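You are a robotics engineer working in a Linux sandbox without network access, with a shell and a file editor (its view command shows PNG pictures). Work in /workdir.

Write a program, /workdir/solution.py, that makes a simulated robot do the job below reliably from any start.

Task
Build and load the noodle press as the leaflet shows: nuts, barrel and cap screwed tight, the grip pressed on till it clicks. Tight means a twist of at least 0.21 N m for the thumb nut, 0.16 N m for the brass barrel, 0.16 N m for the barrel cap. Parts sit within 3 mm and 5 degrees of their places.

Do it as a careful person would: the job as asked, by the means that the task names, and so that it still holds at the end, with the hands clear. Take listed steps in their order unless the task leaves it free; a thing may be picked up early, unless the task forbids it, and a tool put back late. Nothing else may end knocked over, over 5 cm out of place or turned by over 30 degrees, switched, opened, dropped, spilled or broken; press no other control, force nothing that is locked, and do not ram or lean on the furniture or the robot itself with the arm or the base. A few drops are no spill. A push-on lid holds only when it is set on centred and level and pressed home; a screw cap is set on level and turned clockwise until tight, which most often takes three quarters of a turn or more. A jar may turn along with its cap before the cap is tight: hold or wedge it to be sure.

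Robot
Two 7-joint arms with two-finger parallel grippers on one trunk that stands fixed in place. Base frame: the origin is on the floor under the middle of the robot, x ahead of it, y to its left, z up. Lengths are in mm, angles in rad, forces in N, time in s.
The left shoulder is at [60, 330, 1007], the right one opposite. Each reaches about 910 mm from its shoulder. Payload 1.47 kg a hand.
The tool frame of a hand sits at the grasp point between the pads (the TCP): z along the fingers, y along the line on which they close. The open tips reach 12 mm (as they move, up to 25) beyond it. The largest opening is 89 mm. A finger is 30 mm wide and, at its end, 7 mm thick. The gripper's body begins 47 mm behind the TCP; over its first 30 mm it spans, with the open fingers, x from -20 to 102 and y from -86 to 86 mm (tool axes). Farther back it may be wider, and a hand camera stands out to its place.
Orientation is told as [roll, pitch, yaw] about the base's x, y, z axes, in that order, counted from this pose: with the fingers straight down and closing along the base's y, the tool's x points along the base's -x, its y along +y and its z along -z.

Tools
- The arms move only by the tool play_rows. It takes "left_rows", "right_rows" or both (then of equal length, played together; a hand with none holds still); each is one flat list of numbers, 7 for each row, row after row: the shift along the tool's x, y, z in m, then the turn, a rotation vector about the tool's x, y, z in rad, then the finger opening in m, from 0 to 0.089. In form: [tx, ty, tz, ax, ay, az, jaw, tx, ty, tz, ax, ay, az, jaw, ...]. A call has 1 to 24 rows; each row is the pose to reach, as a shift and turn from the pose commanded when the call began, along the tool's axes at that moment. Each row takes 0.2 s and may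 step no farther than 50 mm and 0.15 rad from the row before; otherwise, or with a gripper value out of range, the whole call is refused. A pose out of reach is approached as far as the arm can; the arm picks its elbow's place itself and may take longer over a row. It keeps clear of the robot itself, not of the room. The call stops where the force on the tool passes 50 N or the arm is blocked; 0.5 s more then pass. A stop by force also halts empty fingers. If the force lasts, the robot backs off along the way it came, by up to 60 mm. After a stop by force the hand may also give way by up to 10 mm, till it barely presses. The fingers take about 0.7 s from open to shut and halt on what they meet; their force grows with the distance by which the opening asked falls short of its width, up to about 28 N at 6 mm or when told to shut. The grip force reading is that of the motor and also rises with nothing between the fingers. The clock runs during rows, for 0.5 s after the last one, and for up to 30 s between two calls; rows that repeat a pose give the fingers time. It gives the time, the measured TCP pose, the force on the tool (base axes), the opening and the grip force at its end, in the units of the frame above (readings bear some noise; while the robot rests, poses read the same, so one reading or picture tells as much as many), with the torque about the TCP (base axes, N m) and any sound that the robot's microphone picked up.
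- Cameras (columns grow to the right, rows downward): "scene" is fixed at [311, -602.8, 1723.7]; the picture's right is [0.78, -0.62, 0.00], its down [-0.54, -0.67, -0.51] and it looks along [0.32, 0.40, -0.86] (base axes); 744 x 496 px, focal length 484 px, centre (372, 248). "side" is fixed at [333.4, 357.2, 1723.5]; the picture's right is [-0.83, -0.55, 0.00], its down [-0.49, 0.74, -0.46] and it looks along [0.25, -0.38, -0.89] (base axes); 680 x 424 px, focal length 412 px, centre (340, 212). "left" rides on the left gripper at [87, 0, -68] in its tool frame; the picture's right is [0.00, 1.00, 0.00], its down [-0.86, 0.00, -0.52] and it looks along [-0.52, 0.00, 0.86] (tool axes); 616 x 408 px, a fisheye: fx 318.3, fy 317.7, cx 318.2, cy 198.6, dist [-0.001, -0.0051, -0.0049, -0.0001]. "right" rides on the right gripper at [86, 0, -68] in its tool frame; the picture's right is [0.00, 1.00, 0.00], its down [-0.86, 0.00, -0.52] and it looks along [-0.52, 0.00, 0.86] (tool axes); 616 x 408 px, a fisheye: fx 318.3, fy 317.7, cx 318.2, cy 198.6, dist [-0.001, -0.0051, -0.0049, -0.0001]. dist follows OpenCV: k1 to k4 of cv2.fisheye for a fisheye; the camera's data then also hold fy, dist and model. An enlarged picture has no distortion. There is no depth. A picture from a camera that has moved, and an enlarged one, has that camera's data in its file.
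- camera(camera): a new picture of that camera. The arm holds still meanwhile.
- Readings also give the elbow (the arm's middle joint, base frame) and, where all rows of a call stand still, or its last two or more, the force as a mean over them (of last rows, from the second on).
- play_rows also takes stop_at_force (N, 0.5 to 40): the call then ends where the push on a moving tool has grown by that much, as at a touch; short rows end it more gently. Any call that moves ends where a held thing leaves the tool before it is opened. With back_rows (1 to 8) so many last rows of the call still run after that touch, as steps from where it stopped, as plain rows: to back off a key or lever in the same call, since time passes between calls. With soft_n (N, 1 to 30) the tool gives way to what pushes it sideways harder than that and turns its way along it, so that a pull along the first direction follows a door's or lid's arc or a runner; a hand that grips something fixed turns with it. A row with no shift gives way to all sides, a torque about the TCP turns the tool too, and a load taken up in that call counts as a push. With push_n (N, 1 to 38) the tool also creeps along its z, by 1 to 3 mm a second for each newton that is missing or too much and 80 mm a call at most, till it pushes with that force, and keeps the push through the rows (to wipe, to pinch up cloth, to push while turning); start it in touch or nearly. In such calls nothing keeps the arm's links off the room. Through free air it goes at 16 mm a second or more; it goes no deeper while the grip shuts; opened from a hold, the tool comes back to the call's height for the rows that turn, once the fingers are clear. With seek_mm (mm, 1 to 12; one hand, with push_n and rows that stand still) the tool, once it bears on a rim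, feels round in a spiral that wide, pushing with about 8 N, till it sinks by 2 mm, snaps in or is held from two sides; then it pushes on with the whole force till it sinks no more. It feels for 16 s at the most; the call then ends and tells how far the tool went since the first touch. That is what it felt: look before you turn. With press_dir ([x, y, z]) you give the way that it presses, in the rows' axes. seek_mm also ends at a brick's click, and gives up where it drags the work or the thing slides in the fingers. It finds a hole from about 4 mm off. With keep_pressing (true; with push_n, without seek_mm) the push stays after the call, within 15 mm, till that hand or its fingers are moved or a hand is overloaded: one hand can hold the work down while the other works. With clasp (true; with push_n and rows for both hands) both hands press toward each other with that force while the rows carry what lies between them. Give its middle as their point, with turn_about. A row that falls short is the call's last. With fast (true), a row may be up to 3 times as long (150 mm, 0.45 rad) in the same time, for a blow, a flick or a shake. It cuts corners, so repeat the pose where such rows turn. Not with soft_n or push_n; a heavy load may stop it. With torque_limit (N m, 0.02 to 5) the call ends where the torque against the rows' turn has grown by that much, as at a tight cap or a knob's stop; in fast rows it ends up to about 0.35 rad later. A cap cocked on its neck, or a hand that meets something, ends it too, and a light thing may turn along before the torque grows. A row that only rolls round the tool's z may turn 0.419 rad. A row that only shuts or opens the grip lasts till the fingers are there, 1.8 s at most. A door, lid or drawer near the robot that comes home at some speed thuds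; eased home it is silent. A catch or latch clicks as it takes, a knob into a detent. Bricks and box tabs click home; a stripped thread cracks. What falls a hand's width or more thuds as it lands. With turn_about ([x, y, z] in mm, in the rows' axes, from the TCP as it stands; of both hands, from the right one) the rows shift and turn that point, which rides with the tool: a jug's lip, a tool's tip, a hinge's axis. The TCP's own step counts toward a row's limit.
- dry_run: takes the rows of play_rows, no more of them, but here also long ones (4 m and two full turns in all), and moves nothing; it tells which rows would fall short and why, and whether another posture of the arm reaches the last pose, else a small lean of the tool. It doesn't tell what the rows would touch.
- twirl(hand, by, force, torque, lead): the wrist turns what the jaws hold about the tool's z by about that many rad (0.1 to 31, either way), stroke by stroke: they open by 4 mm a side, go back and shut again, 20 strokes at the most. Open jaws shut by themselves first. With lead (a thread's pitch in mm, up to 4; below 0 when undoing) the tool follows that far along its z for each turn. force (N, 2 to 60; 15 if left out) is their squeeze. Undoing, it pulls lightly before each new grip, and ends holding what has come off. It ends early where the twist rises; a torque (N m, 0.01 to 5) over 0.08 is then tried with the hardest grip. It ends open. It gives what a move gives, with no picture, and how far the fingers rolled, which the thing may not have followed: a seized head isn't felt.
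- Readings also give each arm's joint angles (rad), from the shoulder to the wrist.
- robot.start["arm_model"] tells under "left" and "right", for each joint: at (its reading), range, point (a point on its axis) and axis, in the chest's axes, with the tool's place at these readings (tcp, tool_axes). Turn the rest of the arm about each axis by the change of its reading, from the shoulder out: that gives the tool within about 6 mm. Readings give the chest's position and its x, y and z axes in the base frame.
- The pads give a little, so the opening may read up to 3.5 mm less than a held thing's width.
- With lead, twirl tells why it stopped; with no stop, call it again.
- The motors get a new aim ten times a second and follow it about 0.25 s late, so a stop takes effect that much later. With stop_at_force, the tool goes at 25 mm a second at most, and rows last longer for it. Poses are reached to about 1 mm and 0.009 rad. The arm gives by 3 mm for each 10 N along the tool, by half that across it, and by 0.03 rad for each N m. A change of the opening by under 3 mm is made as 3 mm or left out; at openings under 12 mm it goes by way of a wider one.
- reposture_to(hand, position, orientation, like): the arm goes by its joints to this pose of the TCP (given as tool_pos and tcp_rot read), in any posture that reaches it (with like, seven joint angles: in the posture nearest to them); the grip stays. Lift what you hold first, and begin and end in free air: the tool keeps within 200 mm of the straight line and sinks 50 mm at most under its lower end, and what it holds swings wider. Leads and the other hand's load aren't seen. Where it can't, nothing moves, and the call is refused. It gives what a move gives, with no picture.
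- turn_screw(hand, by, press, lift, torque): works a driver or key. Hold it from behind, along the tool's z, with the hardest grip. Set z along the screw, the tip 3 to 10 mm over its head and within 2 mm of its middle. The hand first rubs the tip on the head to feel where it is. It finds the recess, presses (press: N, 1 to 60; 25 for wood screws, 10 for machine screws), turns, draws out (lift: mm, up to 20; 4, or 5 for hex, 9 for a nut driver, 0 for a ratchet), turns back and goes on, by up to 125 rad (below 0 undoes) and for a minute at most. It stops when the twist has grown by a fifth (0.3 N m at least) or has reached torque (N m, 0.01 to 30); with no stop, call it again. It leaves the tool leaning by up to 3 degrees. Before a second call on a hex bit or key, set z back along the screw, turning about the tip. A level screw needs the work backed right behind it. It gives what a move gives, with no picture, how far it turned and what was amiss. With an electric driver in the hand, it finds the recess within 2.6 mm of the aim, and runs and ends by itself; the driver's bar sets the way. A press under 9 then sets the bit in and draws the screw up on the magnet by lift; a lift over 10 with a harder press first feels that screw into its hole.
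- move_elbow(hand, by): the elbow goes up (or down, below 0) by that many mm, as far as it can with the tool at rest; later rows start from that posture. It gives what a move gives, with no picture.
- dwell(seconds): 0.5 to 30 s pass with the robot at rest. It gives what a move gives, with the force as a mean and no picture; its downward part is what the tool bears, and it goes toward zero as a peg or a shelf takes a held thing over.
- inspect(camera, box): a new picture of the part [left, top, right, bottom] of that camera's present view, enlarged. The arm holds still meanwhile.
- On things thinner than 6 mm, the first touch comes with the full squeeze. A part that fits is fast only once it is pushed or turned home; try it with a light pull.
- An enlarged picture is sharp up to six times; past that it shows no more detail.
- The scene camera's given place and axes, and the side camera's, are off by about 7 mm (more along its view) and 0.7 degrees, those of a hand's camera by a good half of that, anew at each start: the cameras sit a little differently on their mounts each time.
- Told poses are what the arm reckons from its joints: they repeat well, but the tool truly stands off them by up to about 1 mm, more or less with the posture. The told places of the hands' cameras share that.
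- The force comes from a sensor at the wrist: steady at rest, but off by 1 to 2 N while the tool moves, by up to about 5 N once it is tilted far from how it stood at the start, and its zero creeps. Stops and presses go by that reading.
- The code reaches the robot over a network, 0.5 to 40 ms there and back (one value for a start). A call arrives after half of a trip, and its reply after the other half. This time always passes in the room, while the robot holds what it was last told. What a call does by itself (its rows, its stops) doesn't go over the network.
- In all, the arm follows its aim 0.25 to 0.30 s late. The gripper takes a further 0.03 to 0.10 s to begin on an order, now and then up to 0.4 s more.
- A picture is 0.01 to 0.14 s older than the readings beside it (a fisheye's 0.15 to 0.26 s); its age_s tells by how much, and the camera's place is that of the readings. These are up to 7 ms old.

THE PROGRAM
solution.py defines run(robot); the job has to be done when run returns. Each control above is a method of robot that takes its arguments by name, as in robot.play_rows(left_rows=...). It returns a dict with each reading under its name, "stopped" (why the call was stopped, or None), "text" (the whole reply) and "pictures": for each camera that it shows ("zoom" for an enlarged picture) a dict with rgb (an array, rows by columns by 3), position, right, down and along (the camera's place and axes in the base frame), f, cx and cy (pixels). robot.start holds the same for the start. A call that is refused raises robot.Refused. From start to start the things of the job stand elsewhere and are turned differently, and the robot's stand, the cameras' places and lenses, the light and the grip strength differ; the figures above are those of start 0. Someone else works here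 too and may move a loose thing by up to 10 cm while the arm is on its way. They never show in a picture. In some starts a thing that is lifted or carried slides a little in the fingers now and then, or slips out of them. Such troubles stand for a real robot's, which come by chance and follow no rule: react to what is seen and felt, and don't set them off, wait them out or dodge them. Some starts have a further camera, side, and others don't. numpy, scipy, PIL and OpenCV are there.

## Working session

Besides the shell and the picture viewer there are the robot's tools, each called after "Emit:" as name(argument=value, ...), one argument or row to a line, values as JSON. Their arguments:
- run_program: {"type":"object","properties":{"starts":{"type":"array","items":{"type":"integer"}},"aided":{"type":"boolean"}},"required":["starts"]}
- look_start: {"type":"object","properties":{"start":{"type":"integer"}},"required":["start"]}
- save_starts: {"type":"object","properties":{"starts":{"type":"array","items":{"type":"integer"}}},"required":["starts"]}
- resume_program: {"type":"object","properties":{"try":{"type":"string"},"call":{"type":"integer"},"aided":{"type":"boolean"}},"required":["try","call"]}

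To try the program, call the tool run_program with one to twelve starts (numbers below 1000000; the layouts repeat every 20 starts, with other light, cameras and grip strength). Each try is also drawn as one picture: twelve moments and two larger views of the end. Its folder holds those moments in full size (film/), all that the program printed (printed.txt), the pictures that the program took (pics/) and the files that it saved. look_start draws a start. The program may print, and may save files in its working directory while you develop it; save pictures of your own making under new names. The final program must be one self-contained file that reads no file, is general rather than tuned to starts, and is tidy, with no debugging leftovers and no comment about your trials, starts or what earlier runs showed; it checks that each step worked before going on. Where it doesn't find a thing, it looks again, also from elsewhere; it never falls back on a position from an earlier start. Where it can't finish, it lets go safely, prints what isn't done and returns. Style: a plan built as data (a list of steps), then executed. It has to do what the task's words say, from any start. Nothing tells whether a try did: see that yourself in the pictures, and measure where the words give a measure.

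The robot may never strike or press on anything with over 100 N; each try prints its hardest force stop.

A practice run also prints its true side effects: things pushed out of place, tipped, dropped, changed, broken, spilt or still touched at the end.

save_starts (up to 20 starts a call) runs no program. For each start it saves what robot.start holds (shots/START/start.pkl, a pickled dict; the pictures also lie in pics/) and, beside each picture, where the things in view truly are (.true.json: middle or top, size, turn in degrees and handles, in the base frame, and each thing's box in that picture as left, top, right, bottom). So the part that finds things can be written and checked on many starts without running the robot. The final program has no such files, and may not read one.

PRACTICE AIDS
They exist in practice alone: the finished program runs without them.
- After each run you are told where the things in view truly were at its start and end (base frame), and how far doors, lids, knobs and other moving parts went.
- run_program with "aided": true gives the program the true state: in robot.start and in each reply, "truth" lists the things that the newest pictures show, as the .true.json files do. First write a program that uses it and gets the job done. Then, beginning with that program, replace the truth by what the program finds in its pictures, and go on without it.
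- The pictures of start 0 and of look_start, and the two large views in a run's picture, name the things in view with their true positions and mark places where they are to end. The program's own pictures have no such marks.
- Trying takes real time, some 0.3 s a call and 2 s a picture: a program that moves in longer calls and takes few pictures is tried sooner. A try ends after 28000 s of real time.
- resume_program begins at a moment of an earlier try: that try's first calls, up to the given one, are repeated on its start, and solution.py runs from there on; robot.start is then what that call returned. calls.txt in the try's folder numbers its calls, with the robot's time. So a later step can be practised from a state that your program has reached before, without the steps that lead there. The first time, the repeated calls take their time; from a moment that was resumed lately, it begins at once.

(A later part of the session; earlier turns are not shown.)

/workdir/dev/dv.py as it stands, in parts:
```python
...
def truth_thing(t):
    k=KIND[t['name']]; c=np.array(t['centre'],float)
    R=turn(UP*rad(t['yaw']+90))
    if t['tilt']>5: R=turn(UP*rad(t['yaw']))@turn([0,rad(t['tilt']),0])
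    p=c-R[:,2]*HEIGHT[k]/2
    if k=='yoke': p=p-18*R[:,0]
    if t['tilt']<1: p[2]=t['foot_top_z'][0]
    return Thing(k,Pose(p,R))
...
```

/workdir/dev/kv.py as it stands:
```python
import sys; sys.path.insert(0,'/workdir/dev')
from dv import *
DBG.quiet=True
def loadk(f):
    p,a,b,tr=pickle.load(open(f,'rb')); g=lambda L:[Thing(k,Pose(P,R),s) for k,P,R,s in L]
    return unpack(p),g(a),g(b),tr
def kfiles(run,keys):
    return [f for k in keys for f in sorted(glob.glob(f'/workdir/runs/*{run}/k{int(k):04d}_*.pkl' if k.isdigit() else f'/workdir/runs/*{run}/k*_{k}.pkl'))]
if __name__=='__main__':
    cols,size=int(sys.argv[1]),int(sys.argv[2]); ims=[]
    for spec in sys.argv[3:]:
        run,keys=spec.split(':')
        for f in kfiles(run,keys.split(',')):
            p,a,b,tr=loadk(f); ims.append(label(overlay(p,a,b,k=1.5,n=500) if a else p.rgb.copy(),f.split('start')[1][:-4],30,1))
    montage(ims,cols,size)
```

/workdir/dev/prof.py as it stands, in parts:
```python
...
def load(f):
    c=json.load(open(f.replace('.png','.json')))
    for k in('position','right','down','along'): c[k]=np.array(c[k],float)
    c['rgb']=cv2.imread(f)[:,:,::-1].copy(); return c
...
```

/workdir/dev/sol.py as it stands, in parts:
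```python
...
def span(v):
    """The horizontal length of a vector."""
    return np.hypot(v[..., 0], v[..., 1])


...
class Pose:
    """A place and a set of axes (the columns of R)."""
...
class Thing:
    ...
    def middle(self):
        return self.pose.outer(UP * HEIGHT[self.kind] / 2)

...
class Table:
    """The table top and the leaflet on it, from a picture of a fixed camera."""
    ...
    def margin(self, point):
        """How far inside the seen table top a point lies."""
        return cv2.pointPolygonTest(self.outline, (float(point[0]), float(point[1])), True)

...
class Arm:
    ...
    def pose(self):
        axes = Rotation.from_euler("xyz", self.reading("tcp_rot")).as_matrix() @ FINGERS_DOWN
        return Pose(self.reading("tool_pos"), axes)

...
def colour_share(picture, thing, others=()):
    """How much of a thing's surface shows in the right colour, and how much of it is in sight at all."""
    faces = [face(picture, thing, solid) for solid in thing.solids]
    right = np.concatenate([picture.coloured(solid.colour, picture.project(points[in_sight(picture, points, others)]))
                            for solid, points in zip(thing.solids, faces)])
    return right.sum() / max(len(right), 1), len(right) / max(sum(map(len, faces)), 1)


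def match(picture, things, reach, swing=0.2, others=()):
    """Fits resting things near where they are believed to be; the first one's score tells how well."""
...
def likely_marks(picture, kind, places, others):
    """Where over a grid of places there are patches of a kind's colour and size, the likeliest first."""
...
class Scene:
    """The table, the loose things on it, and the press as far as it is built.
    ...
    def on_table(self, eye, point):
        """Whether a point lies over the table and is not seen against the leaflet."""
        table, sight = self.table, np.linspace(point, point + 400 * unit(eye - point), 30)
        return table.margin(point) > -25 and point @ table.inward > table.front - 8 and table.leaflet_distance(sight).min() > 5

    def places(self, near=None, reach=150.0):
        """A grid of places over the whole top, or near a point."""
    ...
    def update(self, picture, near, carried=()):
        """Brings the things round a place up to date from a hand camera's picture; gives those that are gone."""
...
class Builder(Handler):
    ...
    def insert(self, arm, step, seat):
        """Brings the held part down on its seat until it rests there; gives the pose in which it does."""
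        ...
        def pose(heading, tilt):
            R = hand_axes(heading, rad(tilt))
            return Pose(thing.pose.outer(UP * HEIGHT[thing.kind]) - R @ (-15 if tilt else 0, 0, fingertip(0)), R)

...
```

```bash
cd /workdir && cat src/k_build.py
```

```text
# ---------------------------------------------------------------- building the press

TRIES = 8
ROD_HEIGHT = 207.5
LEEWAY = 40.0   # how far the press may be slid
LIFT = 7.0      # how far the plunger is lifted off the dough while the grip is pressed on


@dataclass(frozen=True)
class Step:
    """One part of the leaflet. Heights are those of the part's underside over the table."""
    kind: str
    meets: float            # where it first meets the press
    rests: float            # where it is let go, or begins to be screwed or pressed
    seat: float             # where it ends
    on_stud: bool = False
    on_rod: bool = False
    twist: float = 0.0      # the least twist at which it is tight
    pitch: float = 0.0
    clicks: bool = False
    strays: bool = False    # it has so much play that it may need centring
    firm: float = np.inf    # from how far over its rest on a push cannot bear on the dough
    shows: float = 0.5      # the least score with which a picture shows it in its place
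    play: float = 5.0       # how far off its place a picture may show it

    @property
    def sinks(self):
        """How far the part slides down by itself once it is let go."""
        return 0 if self.twist or self.clicks else self.rests - self.seat


class Builder(Handler):
    """Carries out the steps."""

    @cached_property
    def home(self):
        """Where the press stood before it was slid."""
        return self.scene.base.middle

    def seats(self, step):
        """The free places of a step's part, as poses counted from the base."""
        base = self.scene.base
        taken = [base.pose.inner(part.pose.p) for part in self.scene.press if part.kind == step.kind]
        places = [place for place in (STUDS if step.on_stud else [np.zeros(3)]) if all(span(place - t) > 20 for t in taken)]
        return [Pose(place + UP * step.seat) for place in places]

    def headroom(self, step):
        """How far over its resting height a part has to be to pass over the press."""
        return max(cloud(self.scene.press)[:, 2].max() + 15 - self.scene.base.pose.p[2] - step.rests, 25)

    def press_transfer(self, step, thing):
        goals = [goal for seat in self.seats(step)
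                 for goal in turned_goals(thing, self.scene.base.pose @ seat.raised(step.rests - step.seat))]
        tilts = [tilt for tilt in TILTS if tilt <= HOLDS[thing.kind].tilt and plumb(thing)]
        return best_transfer(self.scene, self.arms, thing, goals, tilts, self.headroom(step))

    def pushing_poses(self, arm, course):
        """The costs and poses in which the edges of the shut fingers touch the base's rim, to push it along a course."""
        base, points = self.scene.base, cloud(self.scene.things)
        points = points[(points[:, 2] > base.pose.p[2] + 17) | (span(points - base.middle) > RADIUS["base"] + 1)]
        place = base.pose.p - (RADIUS["base"] + 15) * course + UP * (3 + fingertip(0))
        poses = [Pose(place, hand_axes(bearing(side * course))) for side in (-1, 1)]
        return [(sum(pose_cost(self.scene, arm, pose.shifted(-back * course), 0, points, 60) for back in (0, 10)), pose)
                for pose in poses]

    def slide_press(self, drawback=lambda: 0):
        """Slides the press a little, if there is room, to where both hands reach it and the drawback is least."""
        scene, arm, home = self.scene, self.near_and_far()[0], self.home
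        base, present, loose, options = scene.base, scene.base.pose, cloud(scene.loose), []
        for course in map(level, rad(np.arange(0, 360, 15))):
            cost, touch = min(self.pushing_poses(arm, course), key=lambda option: option[0])
            for distance in np.arange(LEEWAY, 10, -6) if cost < np.inf else ():
                scene.move(base, present.shifted(distance * course))
                room = span(loose - base.middle).min(initial=np.inf) - RADIUS["base"]
                lack = max(25 - room, 0) + 8 * max(-self.far_slack(), 0)
                if room > 8 and span(base.middle - home) < LEEWAY + 1:
                    options.append((0.3 * cost + 0.5 * distance + lack + drawback(), distance, course, touch))
            scene.move(base, present)
        cost, distance, course, touch = min(options, key=lambda option: option[0], default=[np.inf] * 4)
        if cost == np.inf:
            return
        note("slide press", round(cost), distance * course)  # DEBUG
        self.travel(arm, touch.shifted(-10 * course).raised(25), 0)
        self.approach(arm, base, touch.shifted(-10 * course))
        for _ in range(4):
            if (arm.pose.p - touch.p) @ course < distance - 4:
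                reply = arm.follow([touch.shifted(distance * course)], 25, still=2, stop_at_force=30)
                note("  pushed", arm.pose.p - touch.p, arm.force, reply["stopped"])  # DEBUG
        scene.move(base, present.shifted(flat(arm.pose.p - touch.p)))
        arm.follow([arm.pose.shifted(-15 * course)], 50, still=2)
        self.hover(arm, base.middle)
        self.glance(arm, base)
        if span(base.pose.p - present.p) < 0.6 * distance:
            raise Trouble("the press did not slide far enough")

    def give_room(self, thing):
        """Slides the press away from a thing if it hems that in."""
        def hardship(*spared):
            return pick_cost(self.scene, self.arms, thing, self.scene.without(thing, *spared))

        if hardship() > hardship(*self.scene.press) + 30:
            self.slide_press(hardship)

    def shut_in(self, plan):
        """The loose parts that the growing press would make hard to take."""
        scene = self.scene
        built, waiting = [*scene.press], [*scene.loose]
        for step in dict.fromkeys(plan):
            for thing in [thing for thing in waiting if thing.kind == step.kind]:
                waiting.remove(thing)
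                if (later := pick_cost(scene, self.arms, thing, built + waiting)) > 45:
                    if pick_cost(scene, self.arms, thing, scene.without(thing)) <= later - 12:
                        yield thing
            built += [Thing(step.kind, scene.base.pose @ seat) for seat in self.seats(step)]

    def set_up(self, plan):
        """Brings the press within reach of both hands, and moves those parts aside that it would shut in."""
        scene, arm = self.scene, self.near_and_far()[0]
        if not arm.mount_error:
            self.calibrate(arm)
        if self.far_slack() < -3:
            self.slide_press()
        for thing in self.shut_in(plan):
            self.give_room(thing)
            staging = self.make_feasible(thing, partial(staging_transfer, scene, self.arms, thing))
            if staging():
                self.relocate(thing, staging)

    def fetch(self, step):
        """Gets a step's part into a hand, by way of other places if need be; gives the arm and the part's seat."""
        scene = self.scene
        parts = [thing for thing in scene.loose if thing.kind == step.kind]
        thing = min(parts, key=lambda thing: (span(thing.middle - scene.base.middle) > 130, span(thing.middle)))
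        for _ in range(3):
            if not plumb(thing):
                remedy = staging_transfer if upright(thing) else righting_transfer
                self.relocate(thing, self.make_feasible(thing, partial(remedy, scene, self.arms, thing)))
        transfer = self.pick(thing, self.make_feasible(thing, partial(self.press_transfer, step, thing)))
        chosen = scene.base.pose.inverse() @ transfer.goal
        seat = min(self.seats(step), key=lambda seat: span(seat.p - chosen.p))
        return transfer.arm, min(turned_goals(thing, seat), key=lambda goal: np.linalg.norm(goal.R - chosen.R))

    def make_feasible(self, thing, plan):
        """Moves a thing, or what hems it in, to a better place until the plan finds a way; gives the plan."""
        scene = self.scene
        if plan():
            return plan
        self.look_over(thing)
        self.give_room(thing)
        neighbours = sorted((other for other in scene.near(thing) if other in scene.loose and other.kind in HOLDS),
                            key=lambda other: span(other.middle - thing.middle))
        for other in [thing, *neighbours[:1], thing, *neighbours[1:2], thing]:
            staging = partial(staging_transfer, scene, self.arms, other, plan if other is thing else None)
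            if not plan() and staging():
                self.relocate(other, staging)
        return plan

    def locate_press(self, arm, cover):
        """Takes a close look at where the press stands behind the things that cover it."""
        scene = self.scene
        picture = arm.look(cloud(scene.press), 6)
        seen = match(picture, scene.press, 6, 0.04, cover)
        note("  press", (seen[0].middle - scene.base.middle)[:2], round(seen[0].score, 2), round(np.degrees(bearing(seen[0].pose.R[:, 0])) - 90, 1), truly(seen[0]))  # DEBUG
        keep("press", picture, seen, cover)  # DEBUG
        if seen[0].score > 0.6 * SURE["base"]:
            scene.move(scene.base, seen[0].pose)

    def sight(self, arm, step, seat):
        """Looks at the press, and closely at the tip of a pin that takes the part; gives the seat in the base frame."""
        scene = self.scene
        self.glance(arm, scene.base)
        self.locate_press(arm, arm.carried())
        goal = scene.base.pose @ seat
        if step.on_stud or step.on_rod:
            tip = Thing("tip", goal.raised(step.meets - step.seat - STUD_HEIGHT))
            others = [part for part in scene.press[1:] if part.kind != "plunger"] + arm.carried()
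            picture = arm.look(tip.points, 10)
            seen = match(picture, [tip], 3, 0.01, others)[0]
            note("  host tip", (seen.middle - tip.middle)[:2], round(seen.score, 2))  # DEBUG
            keep("host", picture, [seen], others)  # DEBUG
            if seen.score > 0.3:
                goal = goal.shifted((1.0 if step.on_stud else 0.4) * (seen.pose.p - tip.pose.p))
        return goal

    def insert(self, arm, step, seat):
        """Brings the held part down on its seat until it rests there; gives the pose in which it does."""
        scene, rise = self.scene, self.headroom(step)
        for attempt in range(4):
            pose = self.tool_for(arm, scene.base.pose @ seat.raised(step.rests - step.seat))
            back = (min(RADIUS[step.kind], 30) + 12) * min(0.6 + 2 * np.sin(tilt_of(pose.R)), 1.5)
            self.travel(arm, self.above(arm, pose.shifted(-back * level(heading_of(pose.R))), rise + 10))
            goal = self.sight(arm, step, seat).raised(step.rests - step.seat)
            self.check_hold(arm)
            pose = self.tool_for(arm, goal).shifted(1.2 * bool(attempt) * level(attempt * THIRD))
            arm.go(pose.raised(rise), speed=100)
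            arm.go_exactly(pose.raised(step.meets - step.rests + 3))
            short = self.lower(arm, pose, step.firm)
            note("  rests at", scene.base.pose.inner(arm.carried()[0].pose.p), "short", round(short, 1))  # DEBUG
            if attempt and 2.5 < short < step.firm and not step.sinks:
                arm.play([arm.pose] * 2, push_n=8, seek_mm=5, press_dir=(-arm.pose.R[2]).tolist())
                short = self.lower(arm, pose.shifted(flat(arm.pose.p - pose.p)), step.firm)
                note("  sought; rests at", scene.base.pose.inner(arm.carried()[0].pose.p), "short", round(short, 1))  # DEBUG
            if short <= 2.5 and (short > -4 or attempt or step.sinks):
                return goal
            arm.look(); note("  stuck", truly(arm.carried()[0]))  # DEBUG
            arm.go(arm.pose.raised(rise - short), speed=50)
        raise Trouble(f"the {step.kind} does not go into its place")

    def stroke_range(self, thing):
        """The arm, the tilt and the first and last heading with which a part can be turned farthest at one go."""
        options, points = [], cloud(self.scene.without(thing))
        for arm, tilt in itertools.product(self.arms, rad(np.array([0, 10, 20, 30]))):
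            turns = headings(thing, arm)[::-1]
            costs = [pose_cost(self.scene, arm, turning_pose(thing, heading, tilt), open_gap(thing.kind), points, 40)
                     for heading in turns]
            options += [(turns[run][0] - turns[run][-1] - 2 * tilt, arm, tilt, turns[run][0], turns[run][-1])
                        for run in ndimage.find_objects(ndimage.label(np.isfinite(costs))[0])]
        if not options:
            raise Trouble(f"the {thing.kind} cannot be turned where it is")
        return max(options, key=lambda option: option[0])[1:]

    def screw(self, step, thing):
        """Turns a part down its thread, stroke by stroke, and tightens it."""
        arm, tilt, first, last = self.stroke_range(thing)
        note("screw", thing.kind, arm.side, np.degrees([tilt, first - last]))  # DEBUG
        gap, seat = HOLDS[thing.kind].width + 12, self.scene.base.pose.p[2] + step.seat
        if not arm.mount_error:
            self.calibrate(arm)
        self.travel(arm, turning_pose(thing, first, tilt).raised(40), gap + 16)
        self.glance(arm, self.scene.base)
        self.measure(arm, thing, 3)
        self.approach(arm, thing, turning_pose(thing, first, tilt))
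        turned, twists = 0.0, []
        while turned < 1.3 * (step.rests - step.seat + 1) / step.pitch * 2 * np.pi + 8:
            pivot, free = thing.pose.p, arm.force
            zero = arm.twist(pivot)
            self.shut(arm, thing)
            start, angle, push = arm.pose, 0.0, arm.force - free

            def along(angle):
                return start.turned(-UP * angle, pivot).raised(-step.pitch * angle / (2 * np.pi))

            while angle < first - last - 0.08:
                if len(twists) == 0 or len(twists) > 5 and max(twists[-5:]) < 0.1:
                    fast = along(first - last).p[2] - start.p[2] + pivot[2] > seat + 1.5
                    angles = np.linspace(angle, first - last, int((first - last - angle) / (0.28 if fast else 0.13)) + 2)
                    reply = arm.play([along(a) for a in angles[1:]], torque_limit=0.12, fast=bool(fast))
                    twists = [0.0] if reply["stopped"] else []
                else:
                    arm.play([arm.pose.turned(-0.03 * UP, pivot)])
                    twists.append(arm.twist(pivot) - zero)
                angle = (heading_of(start.R) - heading_of(arm.pose.R) + 0.5) % (2 * np.pi) - 0.5
                if sum(twist > (1.7 if len(twists) < 40 else 1.3) * step.twist for twist in twists[-3:]) > 1:
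                    note("  tight after", round(turned + angle, 1), np.array(twists))  # DEBUG
                    if along(angle).p[2] - start.p[2] + pivot[2] > seat + 3:
                        arm.play([along(a) for a in np.linspace(angle, 0, int(angle / 0.13) + 2)])
                        raise Trouble(f"the {thing.kind} binds before it is down")
                    self.release(arm, 40)
                    self.scene.press.remove(thing)
                    return self.confirm(arm, step, [thing.pose.raised(seat - pivot[2])])
            turned += angle
            note("  stroke", round(turned, 1), "gap", arm.gap, "push", push, arm.force - free, "twist", round(arm.twist(pivot) - zero, 2), np.array(twists))  # DEBUG
            sunk = min(step.pitch * angle / (2 * np.pi), pivot[2] - seat)
            thing.pose = thing.pose.shifted(0.4 * SIDE_GIVE * flat(push + arm.force - free)).raised(-sunk)
            arm.rest(1, gap)
            arm.go(*[turning_pose(thing, heading, tilt) for heading in np.linspace(last, first, 20)], fast=True)
        raise Trouble(f"the {thing.kind} does not get tight")

    def off_centre(self, arm, thing):
        """How far a part lies off the middle of the one that holds it, by a close-up of both."""
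        *others, host, _ = self.scene.press
        picture = arm.look(thing.points, 12)
        host = match(picture, [host], 4, 0.05, others)[0]
        seen = match(picture, [thing.shifted(flat(host.middle - thing.middle))], 4, 0.05, [*others, host])[0]
        note("  off centre", (seen.middle - host.middle)[:2], round(host.score, 2), round(seen.score, 2), truly(host), truly(seen))  # DEBUG
        keep("centre", picture, [host, seen], others)  # DEBUG
        return flat(seen.middle - host.middle) * (min(host.score, seen.score) > 0.3)

    def centre(self, thing):
        """Draws the dough to the middle of the barrel with a light touch of the shut fingertips."""
        arm, top = self.near_and_far()[0], thing.pose.outer(UP * HEIGHT[thing.kind])
        axes = [hand_axes(arm.azimuth(top), rad(tilt)) for tilt in (0, 2, 4, 6)]
        touch = next(filter(lambda pose: arm.reaches(pose.raised(34)), (Pose(top - fingertip(0) * R[:, 2], R) for R in axes)), None)
        for _ in range(3 if touch else 0):
            self.travel(arm, self.above(arm, touch, 80), OPEN)
            offset = self.off_centre(arm, thing)
            if span(offset) < 1.7:
                return
            arm.rest(1, 0)
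            arm.go(touch.raised(34), speed=50)
            arm.go(touch.raised(6), speed=25, stop_at_force=4)
            arm.go(touch.shifted(offset / 2).raised(4), speed=25)
            free = arm.force
            for _ in range(12):
                if (arm.force - free)[2] < 1:
                    arm.play([touch.shifted(offset / 2).raised(arm.pose.p[2] - touch.p[2] - 0.7)] * 2)
                    note("   feel", arm.pose.p - touch.p, arm.force - free)  # DEBUG
            arm.follow([arm.pose.shifted(-offset)], 5, still=2)
            note("   drawn", arm.pose.p - touch.p, arm.force - free)  # DEBUG
            arm.go(arm.pose.raised(5), touch.raised(15), touch.raised(34), speed=50)

    def near_and_far(self):
        """The two arms by their distance from the press."""
        return sorted(self.arms, key=lambda arm: span(self.scene.base.middle - arm.shoulder))

    def far_slack(self):
        """How much reach the farther arm has to spare at the plunger."""
        far = self.near_and_far()[1]
        return far.slack(self.steadying_pose(far))

    def steadying_pose(self, arm, swing=0.0):
        """The pose in which a hand holds the plunger's rod from the side, between the cap and the grip."""
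        rod = self.scene.base.pose.outer(UP * ROD_HEIGHT)
        R = hand_axes(arm.azimuth(rod) + swing, rad(75))
        return Pose(rod - R[:, 2] * (fingertip(HOLDS["plunger"].width) - 10), R)

    def pressing_pose(self, arm, thing, obstacles):
        """The pose in which the shut fingertips stand on the top of a thing; failing that, their edge does."""
        def pose(heading, tilt):
            R = hand_axes(heading, rad(tilt))
            return Pose(thing.pose.outer(UP * HEIGHT[thing.kind]) - R @ (-15 if tilt else 0, 0, fingertip(0)), R)

        options = [(pose_cost(self.scene, arm, pose(heading, tilt), 0, obstacles, 25) + tilt, heading, tilt)
                   for heading, tilt in itertools.product(headings(thing, arm), range(0, 31, 5))]
        cost, heading, tilt = min(options)
        return pose(heading, tilt) if cost < np.inf else pose(arm.azimuth(thing.middle), 80)

    def press_on(self, thing):
        """Presses the grip home while the other hand holds the plunger up, so that the dough is spared the push.

        The farther arm holds, unless it would be stretched too far to bear the load.
        """
        (arm, helper), swing = self.near_and_far(), 0.0
        if self.far_slack() < 60:
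            arm, helper, swing = helper, arm, -np.sign(arm.shoulder[1]) * rad(60)
        hold = self.steadying_pose(helper, swing)
        away = -level(heading_of(hold.R))
        hand = np.vstack([Block("", *box).surface(12)[:, :3] for box in hand_boxes(40)[-5:]])
        pose = self.pressing_pose(arm, thing, hold.outer(hand))
        note("press on", np.degrees(arm.polar(pose)[3:]).round(), "slack", helper.slack(hold), arm.slack(pose.raised(25)))  # DEBUG
        self.travel(arm, pose.raised(25), 0)
        helper.go(*self.way(helper, hold.shifted(130 * away), OPEN), jaw=40)
        try:
            helper.go(hold.shifted(45 * away), speed=100)
            helper.go(hold.shifted(4 * away), speed=25, stop_at_force=6)
            helper.go(hold, speed=25)
            self.shut(helper, next(part for part in self.scene.press if part.kind == "plunger"))
            note("  steadied", hold.inner(helper.pose.p), helper.gap, helper.force, helper.reading("joint angles"))  # DEBUG
            helper.go(hold.raised(LIFT), speed=25)
            self.click(arm, pose.raised(LIFT))
        finally:
            arm.follow([pose.raised(25)], 25)
            helper.follow([helper.pose.raised(hold.p[2] + 2 - helper.pose.p[2])], 25)
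            note("  lets go", helper.pose.p - hold.p, helper.force)  # DEBUG
            helper.rest(3, 40)
            helper.follow([hold.shifted(130 * away)], 100)

    @staticmethod
    def click(arm, pose):
        """Pushes down in small steps till a click is heard."""
        free = arm.force
        arm.go(pose.raised(4), speed=50)
        while (arm.force - free)[2] < 38 and arm.pose.p[2] > pose.p[2] - LIFT - 10:
            reply = arm.play([arm.pose.raised(-1.5)])
            note("  push", (arm.pose.p - pose.p), reply.get("heard"), reply["left_ft_force"], reply["right_ft_force"])  # DEBUG
            if any(sound in str(reply.get("heard")) for sound in ("snap", "click")):
                return
            if reply["stopped"]:
                break
        raise Trouble("the grip does not click")

    def confirm(self, arm, step, poses):
        """Looks, from several sides if need be, for a part at one of its poses; then it belongs to the press."""
        scene, astray = self.scene, []
        seats = [scene.base.pose.inverse() @ pose for pose in poses]
        for swing, seat in itertools.product((None, 0, 90, -90), seats):
            thing = Thing(step.kind, scene.base.pose @ seat)
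            if swing is None or self.hover(arm, thing.middle, rad(swing)):
                self.locate_press(arm, [thing])
                thing.pose = scene.base.pose @ seat
                picture = arm.look(thing.points, 10)
                seen = match(picture, [thing], 4, 0.05, scene.near(thing))[0]
                note("  confirm", thing.kind, (seen.middle - thing.middle)[:2], round(seen.score, 2), truly(thing))  # DEBUG
                keep("confirm", picture, [seen], scene.near(thing))  # DEBUG
                if seen.score > step.shows:
                    if span(seen.middle - thing.middle) < step.play:
                        return scene.press.append(thing)
                    astray = [seen]
        scene.loose += astray
        raise Trouble(f"the {step.kind} {'does not sit in its place' if astray else 'is nowhere to be seen'}")

    def place(self, step):
        """Puts a step's part on the press; one that is missing from the table may have fallen into its place."""
        scene, rise = self.scene, self.headroom(step)
        if scene.missing(step.kind):
            arm = self.nearest_arm(scene.base.middle)
            poses = [scene.base.pose @ seat.raised(step.rests - step.seat) for seat in self.seats(step)]
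            self.hover(arm, scene.base.middle)
        else:
            arm, seat = self.fetch(step)
            poses = [self.insert(arm, step, seat)]
            self.release(arm, rise)
        self.confirm(arm, step, [pose.raised(-step.sinks) for pose in poses])

    def persist(self, action):
        """Tries an action again, from a clean state, when it runs into trouble; a vain search counts as three tries."""
        trouble, tries = None, 0
        while tries < TRIES:
            try:
                tries += 1
                if trouble:
                    self.recover(trouble)
                    tries += 2 * self.scene.incomplete()
                return action()
            except Trouble as new:
                trouble = new
                note("TROUBLE", trouble); print("trouble:", trouble)  # DEBUG
        raise trouble

    def retire(self):
        """Lets go safely and takes the hands away."""
        for arm in sorted(self.arms, key=lambda arm: arm.parked):
            try:
                if not arm.parked:
                    self.withdraw(arm)
                if arm.held:
                    self.put_aside(arm)
                self.park(arm)
            except Trouble as trouble:
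                print(f"The {arm.side} hand is not clear, because {trouble}.")

    def perform(self, step):
        """Carries out a step, going on after a trouble from as far as it got."""
        press, count = self.scene.press, len(self.scene.press)

        def attempt():
            if len(press) == count:
                self.place(step)
            if step.twist:
                self.screw(step, press[-1])
            if step.strays:
                self.centre(press[-1])
            if step.clicks:
                self.press_on(press[-1])

        self.persist(attempt)
```

```bash
cd /workdir/dev && export OMP_NUM_THREADS=1 && ls ../runs/038_start161 | grep -E 'k08[4-9]|state' | head -40; grep -n -A25 '==== step 12' ../runs/038_start161/log.txt | cut -c1-200 | head -60; python kv.py 1 900 038_start161:853
```

```text
k0840_press.pkl
k0841_hold.pkl
k0850_press.pkl
k0851_confirm.pkl
k0853_glance.pkl
k0862_survey.pkl
k0870_survey.pkl
k0872_survey.pkl
k0874_survey.pkl
k0876_glance.pkl
k0878_survey.pkl
k0880_survey.pkl
k0882_survey.pkl
k0884_glance.pkl
k0887_glance.pkl
k0888_examine.pkl
k0889_measure.pkl
k0892_glance.pkl
state00_73.pkl
state01_246.pkl
state02_274.pkl
state03_303.pkl
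state04_331.pkl
state05_354.pkl
state06_432.pkl
state07_520.pkl
state08_611.pkl
state09_634.pkl
state10_729.pkl
state11_826.pkl
state12_851.pkl
708:[851 1507s] ==== step 12
709-[851 1507s] pick cap right cost 23 swing, tilt [-40.   0.]
710-[852 1513s]   travel right [ 403. -633.  874.] joints [-1.1   0.09  0.38  2.23 -0.04  0.83  0.73] off [-0.1  0.9  0.1]
711-[853 1513s]   update base [-0.1 -1.9] 0.55
712-[853 1513s]   update cap [-13.9   2.4] 0.0
713-[853 1513s]   gone cap
714-[853 1513s] TROUBLE the cap is not where it was
715-[862 1524s] found cap
716-[870 1524s] found cap
717-[871 1553s]   travel right [ 403. -598. 1042.] joints [-1.   -0.16  0.31  1.98  0.05  1.31 -0.04] off [-0.5 -1.1  1.9]
718-[872 1553s] found cap
719-[873 1562s]   travel right [ 496. -689.  920.] joints [-1.    0.37  0.36  1.72 -0.14  1.07  0.09] off [0.8 1.1 0.1]
720-[874 1562s] found cap [ 461. -232.  768.] 90 0.59
721-[875 1568s]   travel right [ 461. -232.  890.] joints [-0.59 -0.11  0.81  2.36  0.11  0.87 -0.08] off [ 0.8 -0.   0.3]
722-[876 1568s]   update base [-0.2  2.3] 0.74
723-[876 1568s]   update cap [12.3 27.8] 0.1
724-[876 1568s]   gone cap
725-[877 1575s]   travel right [ 284. -719.  890.] joints [-1.11  0.04  0.07  2.24 -0.    0.86  0.  ] off [ 2.  -1.2 -1.1]
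726-[878 1575s] found cap
727-[879 1578s]   travel right [ 306. -502. 1042.] joints [-0.87 -0.63  0.19  2.37  0.12  1.39 -0.13] off [-0.8 -0.4  0.4]
728-[880 1578s] found cap
729-[881 1584s]   travel right [ 377. -810.  890.] joints [-1.08  0.42  0.11  1.71 -0.06  1.01  0.04] off [-0.9  0.4 -0.1]
730-[882 1584s] found cap [ 711. -259.  758.] 8 0.53
731-[883 1593s]   travel right [ 711. -259.  890.] joints [-0.18  0.78  0.46  1.21 -0.33  1.23  0.17] off [ 1.5 -0.6  0.9]
732-[884 1593s]   update rack [-1.2  0.4] 0.93
733-[884 1593s]   update cap [ -3.5 -11.7] 0.0
```

View /tmp/a.png

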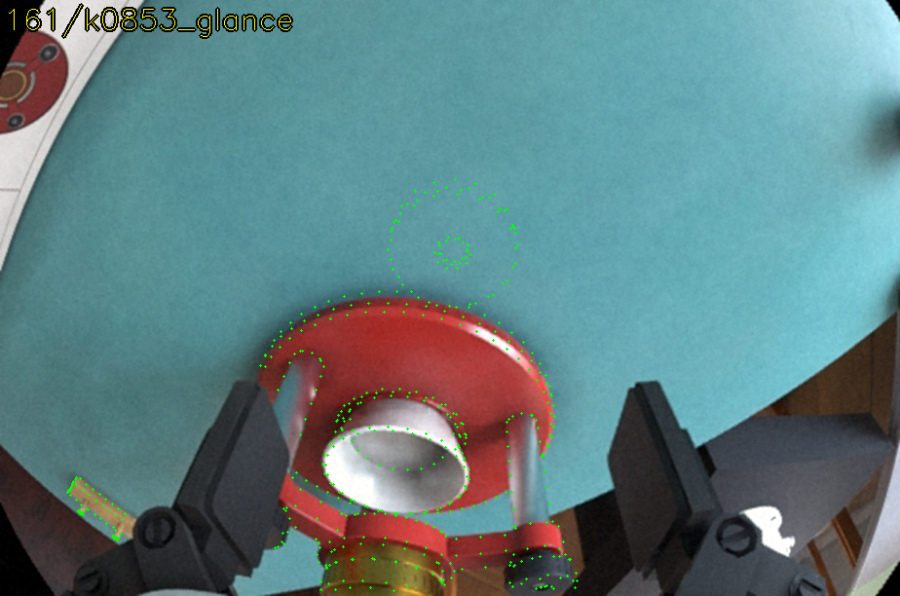

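```bash
cd /workdir/dev && export OMP_NUM_THREADS=1 && head -40 ../runs/038_start161/log.txt | cut -c1-200; grep -n "cap" ../runs/038_start161/log.txt | sed -n 1,30p | cut -c1-160; ls ../runs/038_start161 | grep survey | head -5; grep -i -A16 "truly\|true" ../runs/038_start161/printed.txt | head -30; cat dv.py; python kv.py 1 1400 038_start161:$(ls ../runs/038_start161 | grep survey | head -1 | cut -c2-5)
```

```text
[2 5s]    > reposture_to 
[10 12s] found base [ 419. -507.  799.] 0 0.77
[10 12s] found yoke [ 706. -435.  750.] 0 0.75
[10 12s] found rack [ 740. -236.  754.] 0 0.78
[10 12s] found leg [ 702. -203.  788.] 0 0.77 [ 740. -236.  788.] 0 0.76 [ 777. -270.  788.] 0 0.75
[10 12s] found cup [ 596. -577.  755.] 0 0.72
[10 12s] found barrel [ 319. -674.  767.] 94 0.75
[10 12s] found cap
[10 12s] found dough [ 481. -688.  757.] 0 0.88
[10 12s] found plunger [ 342. -792.  784.] 0 0.78
[10 12s] found die [ 565. -305.  748.] 0 0.77
[10 12s] found grip [ 129. -766.  756.] 0 0.66
[10 12s] found nut [ 622. -172.  748.] 0 0.86 [ 547. -402.  748.] 0 0.83
[18 12s] found cap
[18 12s] found nut [ 453. -315.  748.] 0 0.85
[21 34s]    > move_elbow 
[21 34s]   travel right [ 422. -378.  918.] joints [-0.73 -0.35  0.58  2.48  0.23  0.96 -0.18] off [ 0.2 -0.2  0. ]
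[22 34s] found cap
[23 37s]   travel right [ 306. -502.  918.] joints [-0.95 -0.56  0.33  2.67  0.2   1.02 -0.18] off [ 0.5 -0.4  0.3]
[24 37s] found cap
[25 41s]   travel right [ 541. -257.  890.] joints [-0.61  0.2   0.79  2.09 -0.18  0.91  0.14] off [ 0.4 -0.3  0.1]
[26 41s] found cap
[27 46s]   travel right [ 184. -621.  890.] joints [-1.28 -0.42  0.1   2.69  0.07  0.87 -0.06] off [ 0.6 -0.4 -2.5]
[28 46s] found cap
[30 53s]    > move_elbow 
[30 53s]   travel right [ 660. -135.  890.] joints [-0.02  0.68  0.48  1.39 -0.32  1.16  0.18] off [-0.2 -0.  -2.2]
[31 53s] found cap
[32 58s]   travel right [ 522. -476.  918.] joints [-0.54  0.11  0.24  2.07 -0.04  0.97  0.02] off [ 0.8 -0.6 -0.8]
[33 58s] found cap
[34 62s]   travel right [ 403. -598.  918.] joints [-0.71 -0.05  0.05  2.25  0.01  0.94 -0.01] off [ 0.3  0.2 -1. ]
[35 62s] found cap
[36 66s]   travel right [ 641. -355.  890.] joints [-0.33  0.47  0.34  1.67 -0.18  1.03  0.12] off [ 0.4 -0.4 -0.7]
[37 66s] found cap
[38 73s]   travel right [  65. -743.  890.] joints [-1.13 -0.09 -0.42  2.37 -0.05  0.86  0.04] off [ 1.1 -1.  -0.4]
[39 73s] found cap
[40 77s]   travel right [ 284. -719.  890.] joints [-0.85  0.03 -0.2   2.24  0.01  0.87 -0.  ] off [-0.   0.3  0.1]
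[41 77s] found cap
[42 83s]   travel right [ 760. -233.  890.] joints [ 0.04  1.05  0.27  0.68 -0.23  1.43  0.07] off [-1.5  1.   0.7]
[43 83s] found cap
[44 88s]   travel right [ 615. -567.  918.] joints [-0.54  0.49  0.17  1.53 -0.09  1.13  0.06] off [-0.7 -0.1 -0.9]
8:[10 12s] found cap
14:[18 12s] found cap
18:[22 34s] found cap
20:[24 37s] found cap
22:[26 41s] found cap
24:[28 46s] found cap
27:[31 53s] found cap
29:[33 58s] found cap
31:[35 62s] found cap
33:[37 66s] found cap
35:[39 73s] found cap
37:[41 77s] found cap
39:[43 83s] found cap
41:[45 88s] found cap
43:[47 91s] found cap
45:[49 96s] found cap
47:[52 104s] found cap
49:[55 113s] found cap [ 404. -630.  754.] 0 0.48
56:[59 122s]   update cap [-10.5  10.8] 0.0
57:[59 122s]   gone cap
74:[77 166s]   update cap [ 7.3 -5.4] 0.0
75:[77 166s]   gone cap
84:[86 178s]   update cap [-26.3 -11.6] 0.02
85:[86 178s]   gone cap
96:[99 198s]   update cap [-29.2 -13.6] 0.04
97:[99 198s]   gone cap
111:[114 236s]   update cap [-15.8  11.1] 0.0
112:[114 236s]   gone cap
127:[129 274s]   update cap [-15.  21.] 0.0
128:[129 274s]   gone cap
k0010_survey.pkl
k0018_survey.pkl
k0022_survey.pkl
k0024_survey.pkl
k0026_survey.pkl
import sys,pickle,glob,time,json; sys.path.insert(0,'/workdir/dev')
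from sol import *
import sol
np.set_printoptions(precision=2,suppress=True,linewidth=170,legacy='1.25')
def unpack(d):
    data=dict(d['data']); data['rgb']=cv2.imdecode(data['rgb'],1); p=Picture(data)
    p.raw=p.pose; p.pose=Pose(*d['pose']); p.tool=d['tool'] and Pose(*d['tool']); p.gap=d['gap']; p.close_up=p.tool is not None and 'model' not in data; return p
def loadpic(f):
    c=json.load(open(f.replace('.png','.json'))); c['rgb']=cv2.imread(f)[:,:,::-1].copy(); return Picture(c)
def montage(ims,cols,size=None,out='/tmp/a.png'):
    if size: ims=[cv2.resize(i,(size,int(size*i.shape[0]/i.shape[1])),interpolation=cv2.INTER_AREA if size<i.shape[1] else cv2.INTER_CUBIC) for i in ims]
    H=max(i.shape[0] for i in ims);W=max(i.shape[1] for i in ims)
    M=np.zeros((H*((len(ims)+cols-1)//cols),W*cols,3),np.uint8)
    for j,i in enumerate(ims): M[j//cols*H:j//cols*H+i.shape[0],j%cols*W:j%cols*W+i.shape[1]]=i
    cv2.imwrite(out,M[:,:,::-1])
def label(im,t,y=16,s=0.55): 
    cv2.putText(im,t,(3,y),0,s,(0,0,0),3); cv2.putText(im,t,(3,y),0,s,(255,255,0),1); return im
KIND={'press base':'base','catching cup':'cup','press yoke':'yoke','press leg':'leg','noodle die':'die','dough roll':'dough','press plunger':'plunger','thumb nut':'nut','brass barrel':'barrel','barrel cap':'cap','plunger grip':'grip','peg board':'rack'}
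def truth_thing(t):
    k=KIND[t['name']]; c=np.array(t['centre'],float)
    R=turn(UP*rad(t['yaw']+90))
    if t['tilt']>5: R=turn(UP*rad(t['yaw']))@turn([0,rad(t['tilt']),0])
    p=c-R[:,2]*HEIGHT[k]/2
    if k=='yoke': p=p-18*R[:,0]
    if t['tilt']<1: p[2]=t['foot_top_z'][0]
    return Thing(k,Pose(p,R))
def overlay(pic,things,others=(),k=1,n=900,crop=False,im=None):
    im=cv2.resize(pic.rgb,None,fx=k,fy=k,interpolation=cv2.INTER_CUBIC) if im is None else im
    o=Outline(pic,things,others,n)
    for u in (o.pixels+0.5)*k-0.5: cv2.circle(im,(int(round(u[0])),int(round(u[1]))),0 if k<1.5 else 1,(0,255,0) if things[0].kind in('base','yoke') else (255,0,255),-1)
    if crop and len(o.pixels):
        lo=o.pixels.min(0)*k; hi=o.pixels.max(0)*k; c=(lo+hi)/2; h=max(hi-lo)/2*1.12
        im=cv2.getRectSubPix(im,(int(2*h),int(2*h)),(float(int(c[0])),float(int(c[1]))))
    return im
```

View /tmp/a.png

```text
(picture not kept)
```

```bash
cd /workdir/dev && export OMP_NUM_THREADS=1 && cat > /tmp/t.py <<'E'
import sys; sys.path.insert(0,'/workdir/dev')
from kv import *
T,(press,loose),errs,_=pickle.load(open('/workdir/runs/038_start161/state00_73.pkl','rb'))
tb=Table.__new__(Table); tb.__dict__.update(T|{'leaflet':T['leaflet'] and Pose(*T['leaflet'])}); S=Scene(tb)
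print('front',tb.front,tb.inward,tb.ends)
for f in sorted(glob.glob('/workdir/runs/038_start161/k00[0-5]*_survey.pkl')):
    p,things,_,tr=loadk(f)
    c=[t for t in tr if t['name']=='barrel cap']
    if not c: print(f[-16:],'no truth'); continue
    t=truth_thing(c[0]); others=[x for x in things if x.kind!='cap']
    m=match(p,[t],20,others=others)[0]
    marks=likely_marks(p,'cap',S.places(None),others)
    print(f[-16:],t.middle,'depth',round(t.middle@tb.inward-tb.front,1),'margin',round(tb.margin(t.middle),1),'match',m.middle,round(m.score,2),np.round(colour_share(p,m,others),2),S.on_table(p.pose.p,m.middle),[(i,k.round(),S.on_table(p.pose.p,k)) for i,k in enumerate(marks) if span(k-m.middle)<40])
E
python /tmp/t.py
```

```text
front 486.00559499034495 [ 0.71 -0.7   0.  ] [-740.41  459.72]
k0010_survey.pkl [  46. -660.  748.] depth 8.4 margin -58.4 match [  40.37 -665.35  748.  ] 0.58 [0.85 1.  ] False [(2, array([  37., -669.,  751.]), False)]
k0018_survey.pkl [  46. -660.  748.] depth 8.4 margin -58.4 match [  40.39 -654.67  748.  ] 0.85 [0.92 1.  ] False [(1, array([  42., -657.,  751.]), False)]
k0022_survey.pkl [  46. -660.  748.] depth 8.4 margin -58.4 match [  42.84 -653.83  748.  ] 0.29 [0.5  0.15] False []
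k0024_survey.pkl [  46. -660.  748.] depth 8.4 margin -58.4 match [  46.16 -655.35  748.  ] 0.59 [0.91 1.  ] False [(5, array([  59., -652.,  751.]), False)]
k0026_survey.pkl [  46. -660.  748.] depth 8.4 margin -58.4 match [  46. -660.  748.] 0.0 [0. 0.] False []
k0028_survey.pkl [  46. -660.  748.] depth 8.4 margin -58.4 match [  49.51 -657.    748.  ] 0.77 [0.94 1.  ] False [(0, array([  54., -657.,  751.]), False)]
k0031_survey.pkl [  46. -660.  748.] depth 8.4 margin -58.4 match [  46. -660.  748.] 0.0 [0. 0.] False []
k0033_survey.pkl [  46. -660.  748.] depth 8.4 margin -58.4 match [  46. -660.  748.] 0.0 [0. 0.] False []
k0035_survey.pkl [  46. -660.  748.] depth 8.4 margin -58.4 match [  46.39 -654.84  748.  ] 0.69 [0.79 0.67] False [(4, array([  59., -663.,  751.]), False)]
k0037_survey.pkl [  46. -660.  748.] depth 8.4 margin -58.4 match [  46. -660.  748.] 0.0 [0. 0.] False []
k0039_survey.pkl [  46. -660.  748.] depth 8.4 margin -58.4 match [  51.39 -658.2   748.  ] 0.8 [0.95 1.  ] False [(0, array([  54., -657.,  751.]), False)]
k0041_survey.pkl [  46. -660.  748.] depth 8.4 margin -58.4 match [  51.45 -655.59  748.  ] 0.09 [0.67 0.04] False []
k0043_survey.pkl [  46. -660.  748.] depth 8.4 margin -58.4 match [  46. -660.  748.] 0.0 [0. 0.] False []
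k0045_survey.pkl [  46. -660.  748.] depth 8.4 margin -58.4 match [  46. -660.  748.] 0.0 [0. 0.] False []
k0047_survey.pkl [  46. -660.  748.] depth 8.4 margin -58.4 match [  46. -660.  748.] 0.0 [0. 0.] False []
k0049_survey.pkl [  46. -660.  748.] depth 8.4 margin -58.4 match [  50.96 -656.7   748.  ] 0.81 [0.96 1.  ] False [(0, array([  51., -655.,  751.]), False)]
k0052_survey.pkl [  46. -660.  748.] depth 8.4 margin -58.4 match [  46. -660.  748.] 0.0 [0. 0.] False []
k0055_survey.pkl [  46. -660.  748.] depth 8.4 margin -58.4 match [  53.26 -658.43  748.  ] 0.79 [0.98 1.  ] False [(1, array([  48., -669.,  751.]), False), (4, array([  50., -621.,  751.]), False)]
```

```bash
cd /workdir/dev && export OMP_NUM_THREADS=1 && ls ../shots | wc -l; ls ../shots | tr '\n' ' '; ls ../shots/1 ../shots/1/pics; ls ../runs | wc -l; ls ../runs/038_start161 | grep -v '^k0\|^k1\|^state'; ls ../runs/038_start161/pics | head -8; cat common.py | head -30; df -h /workdir | tail -1
```

```text
20
0 1 10 11 12 13 14 15 16 17 18 19 2 3 4 5 6 7 8 9 ../shots/1:
pics
start.pkl

../shots/1/pics:
000_left.json
000_left.png
000_left.true.json
000_right.json
000_right.png
000_right.true.json
000_scene.json
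000_scene.png
000_scene.true.json
000_side.json
000_side.png
000_side.true.json
116
calls.txt
film
film.png
log.txt
pics
printed.txt
solution.py
000_left.json
000_left.png
000_right.json
000_right.png
000_scene.json
000_scene.png
000_side.json
000_side.png
import pickle,time
def pack(pic):
    d=dict(pic.data); d['rgb']=cv2.imencode('.png',pic.rgb)[1]
    return dict(data=d,pose=(pic.pose.p,pic.pose.R),tool=pic.tool and (pic.tool.p,pic.tool.R),gap=pic.gap)
def arc(arm,goal):
    a,b=arm.polar(arm.aim,True),arm.polar(goal)
    arm.go(*[arm.from_polar(a+(b-a)*s) for s in np.linspace(0,1,12)[1:-1]],goal)
def ball(P,r): return P+r*np.array([unit(np.array(v,float)) for v in itertools.product((-1,0,1),repeat=3)])
/dev/vda        252G   14G   68G  17% /
```

Emit:
save_starts(
  starts=[1001,1021,1041,1061,1014,1034,1054,1017,1037,1057,1000,1002,1003,1004,1005,1006,1007,1008,1009,1010],
)

```text
shots/1001: start.pkl, pics/000_scene.true.json, pics/000_right.true.json, pics/000_left.true.json, pics/000_side.true.json
shots/1021: start.pkl, pics/000_scene.true.json, pics/000_right.true.json, pics/000_left.true.json, pics/000_side.true.json
shots/1041: start.pkl, pics/000_scene.true.json, pics/000_right.true.json, pics/000_left.true.json, pics/000_side.true.json
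shots/1061: start.pkl, pics/000_scene.true.json, pics/000_right.true.json, pics/000_left.true.json, pics/000_side.true.json
shots/1014: start.pkl, pics/000_scene.true.json, pics/000_right.true.json, pics/000_left.true.json, pics/000_side.true.json
shots/1034: start.pkl, pics/000_scene.true.json, pics/000_right.true.json, pics/000_left.true.json, pics/000_side.true.json
shots/1054: start.pkl, pics/000_scene.true.json, pics/000_right.true.json, pics/000_left.true.json, pics/000_side.true.json
shots/1017: start.pkl, pics/000_scene.true.json, pics/000_right.true.json, pics/000_left.true.json, pics/000_side.true.json
shots/1037: start.pkl, pics/000_scene.true.json, pics/000_right.true.json, pics/000_left.true.json, pics/000_side.true.json
shots/1057: start.pkl, pics/000_scene.true.json, pics/000_right.true.json, pics/000_left.true.json, pics/000_side.true.json
shots/1000: start.pkl, pics/000_scene.true.json, pics/000_right.true.json, pics/000_left.true.json, pics/000_side.true.json
shots/1002: start.pkl, pics/000_scene.true.json, pics/000_right.true.json, pics/000_left.true.json, pics/000_side.true.json
shots/1003: start.pkl, pics/000_scene.true.json, pics/000_right.true.json, pics/000_left.true.json, pics/000_side.true.json
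shots/1004: start.pkl, pics/000_scene.true.json, pics/000_right.true.json, pics/000_left.true.json, pics/000_side.true.json
shots/1005: start.pkl, pics/000_scene.true.json, pics/000_right.true.json, pics/000_left.true.json, pics/000_side.true.json
shots/1006: start.pkl, pics/000_scene.true.json, pics/000_right.true.json, pics/000_left.true.json, pics/000_side.true.json
shots/1007: start.pkl, pics/000_scene.true.json, pics/000_right.true.json, pics/000_left.true.json, pics/000_side.true.json
shots/1008: start.pkl, pics/000_scene.true.json, pics/000_right.true.json, pics/000_left.true.json, pics/000_side.true.json
shots/1009: start.pkl, pics/000_scene.true.json, pics/000_right.true.json, pics/000_left.true.json, pics/000_side.true.json
shots/1010: start.pkl, pics/000_scene.true.json, pics/000_right.true.json, pics/000_left.true.json, pics/000_side.true.json
```

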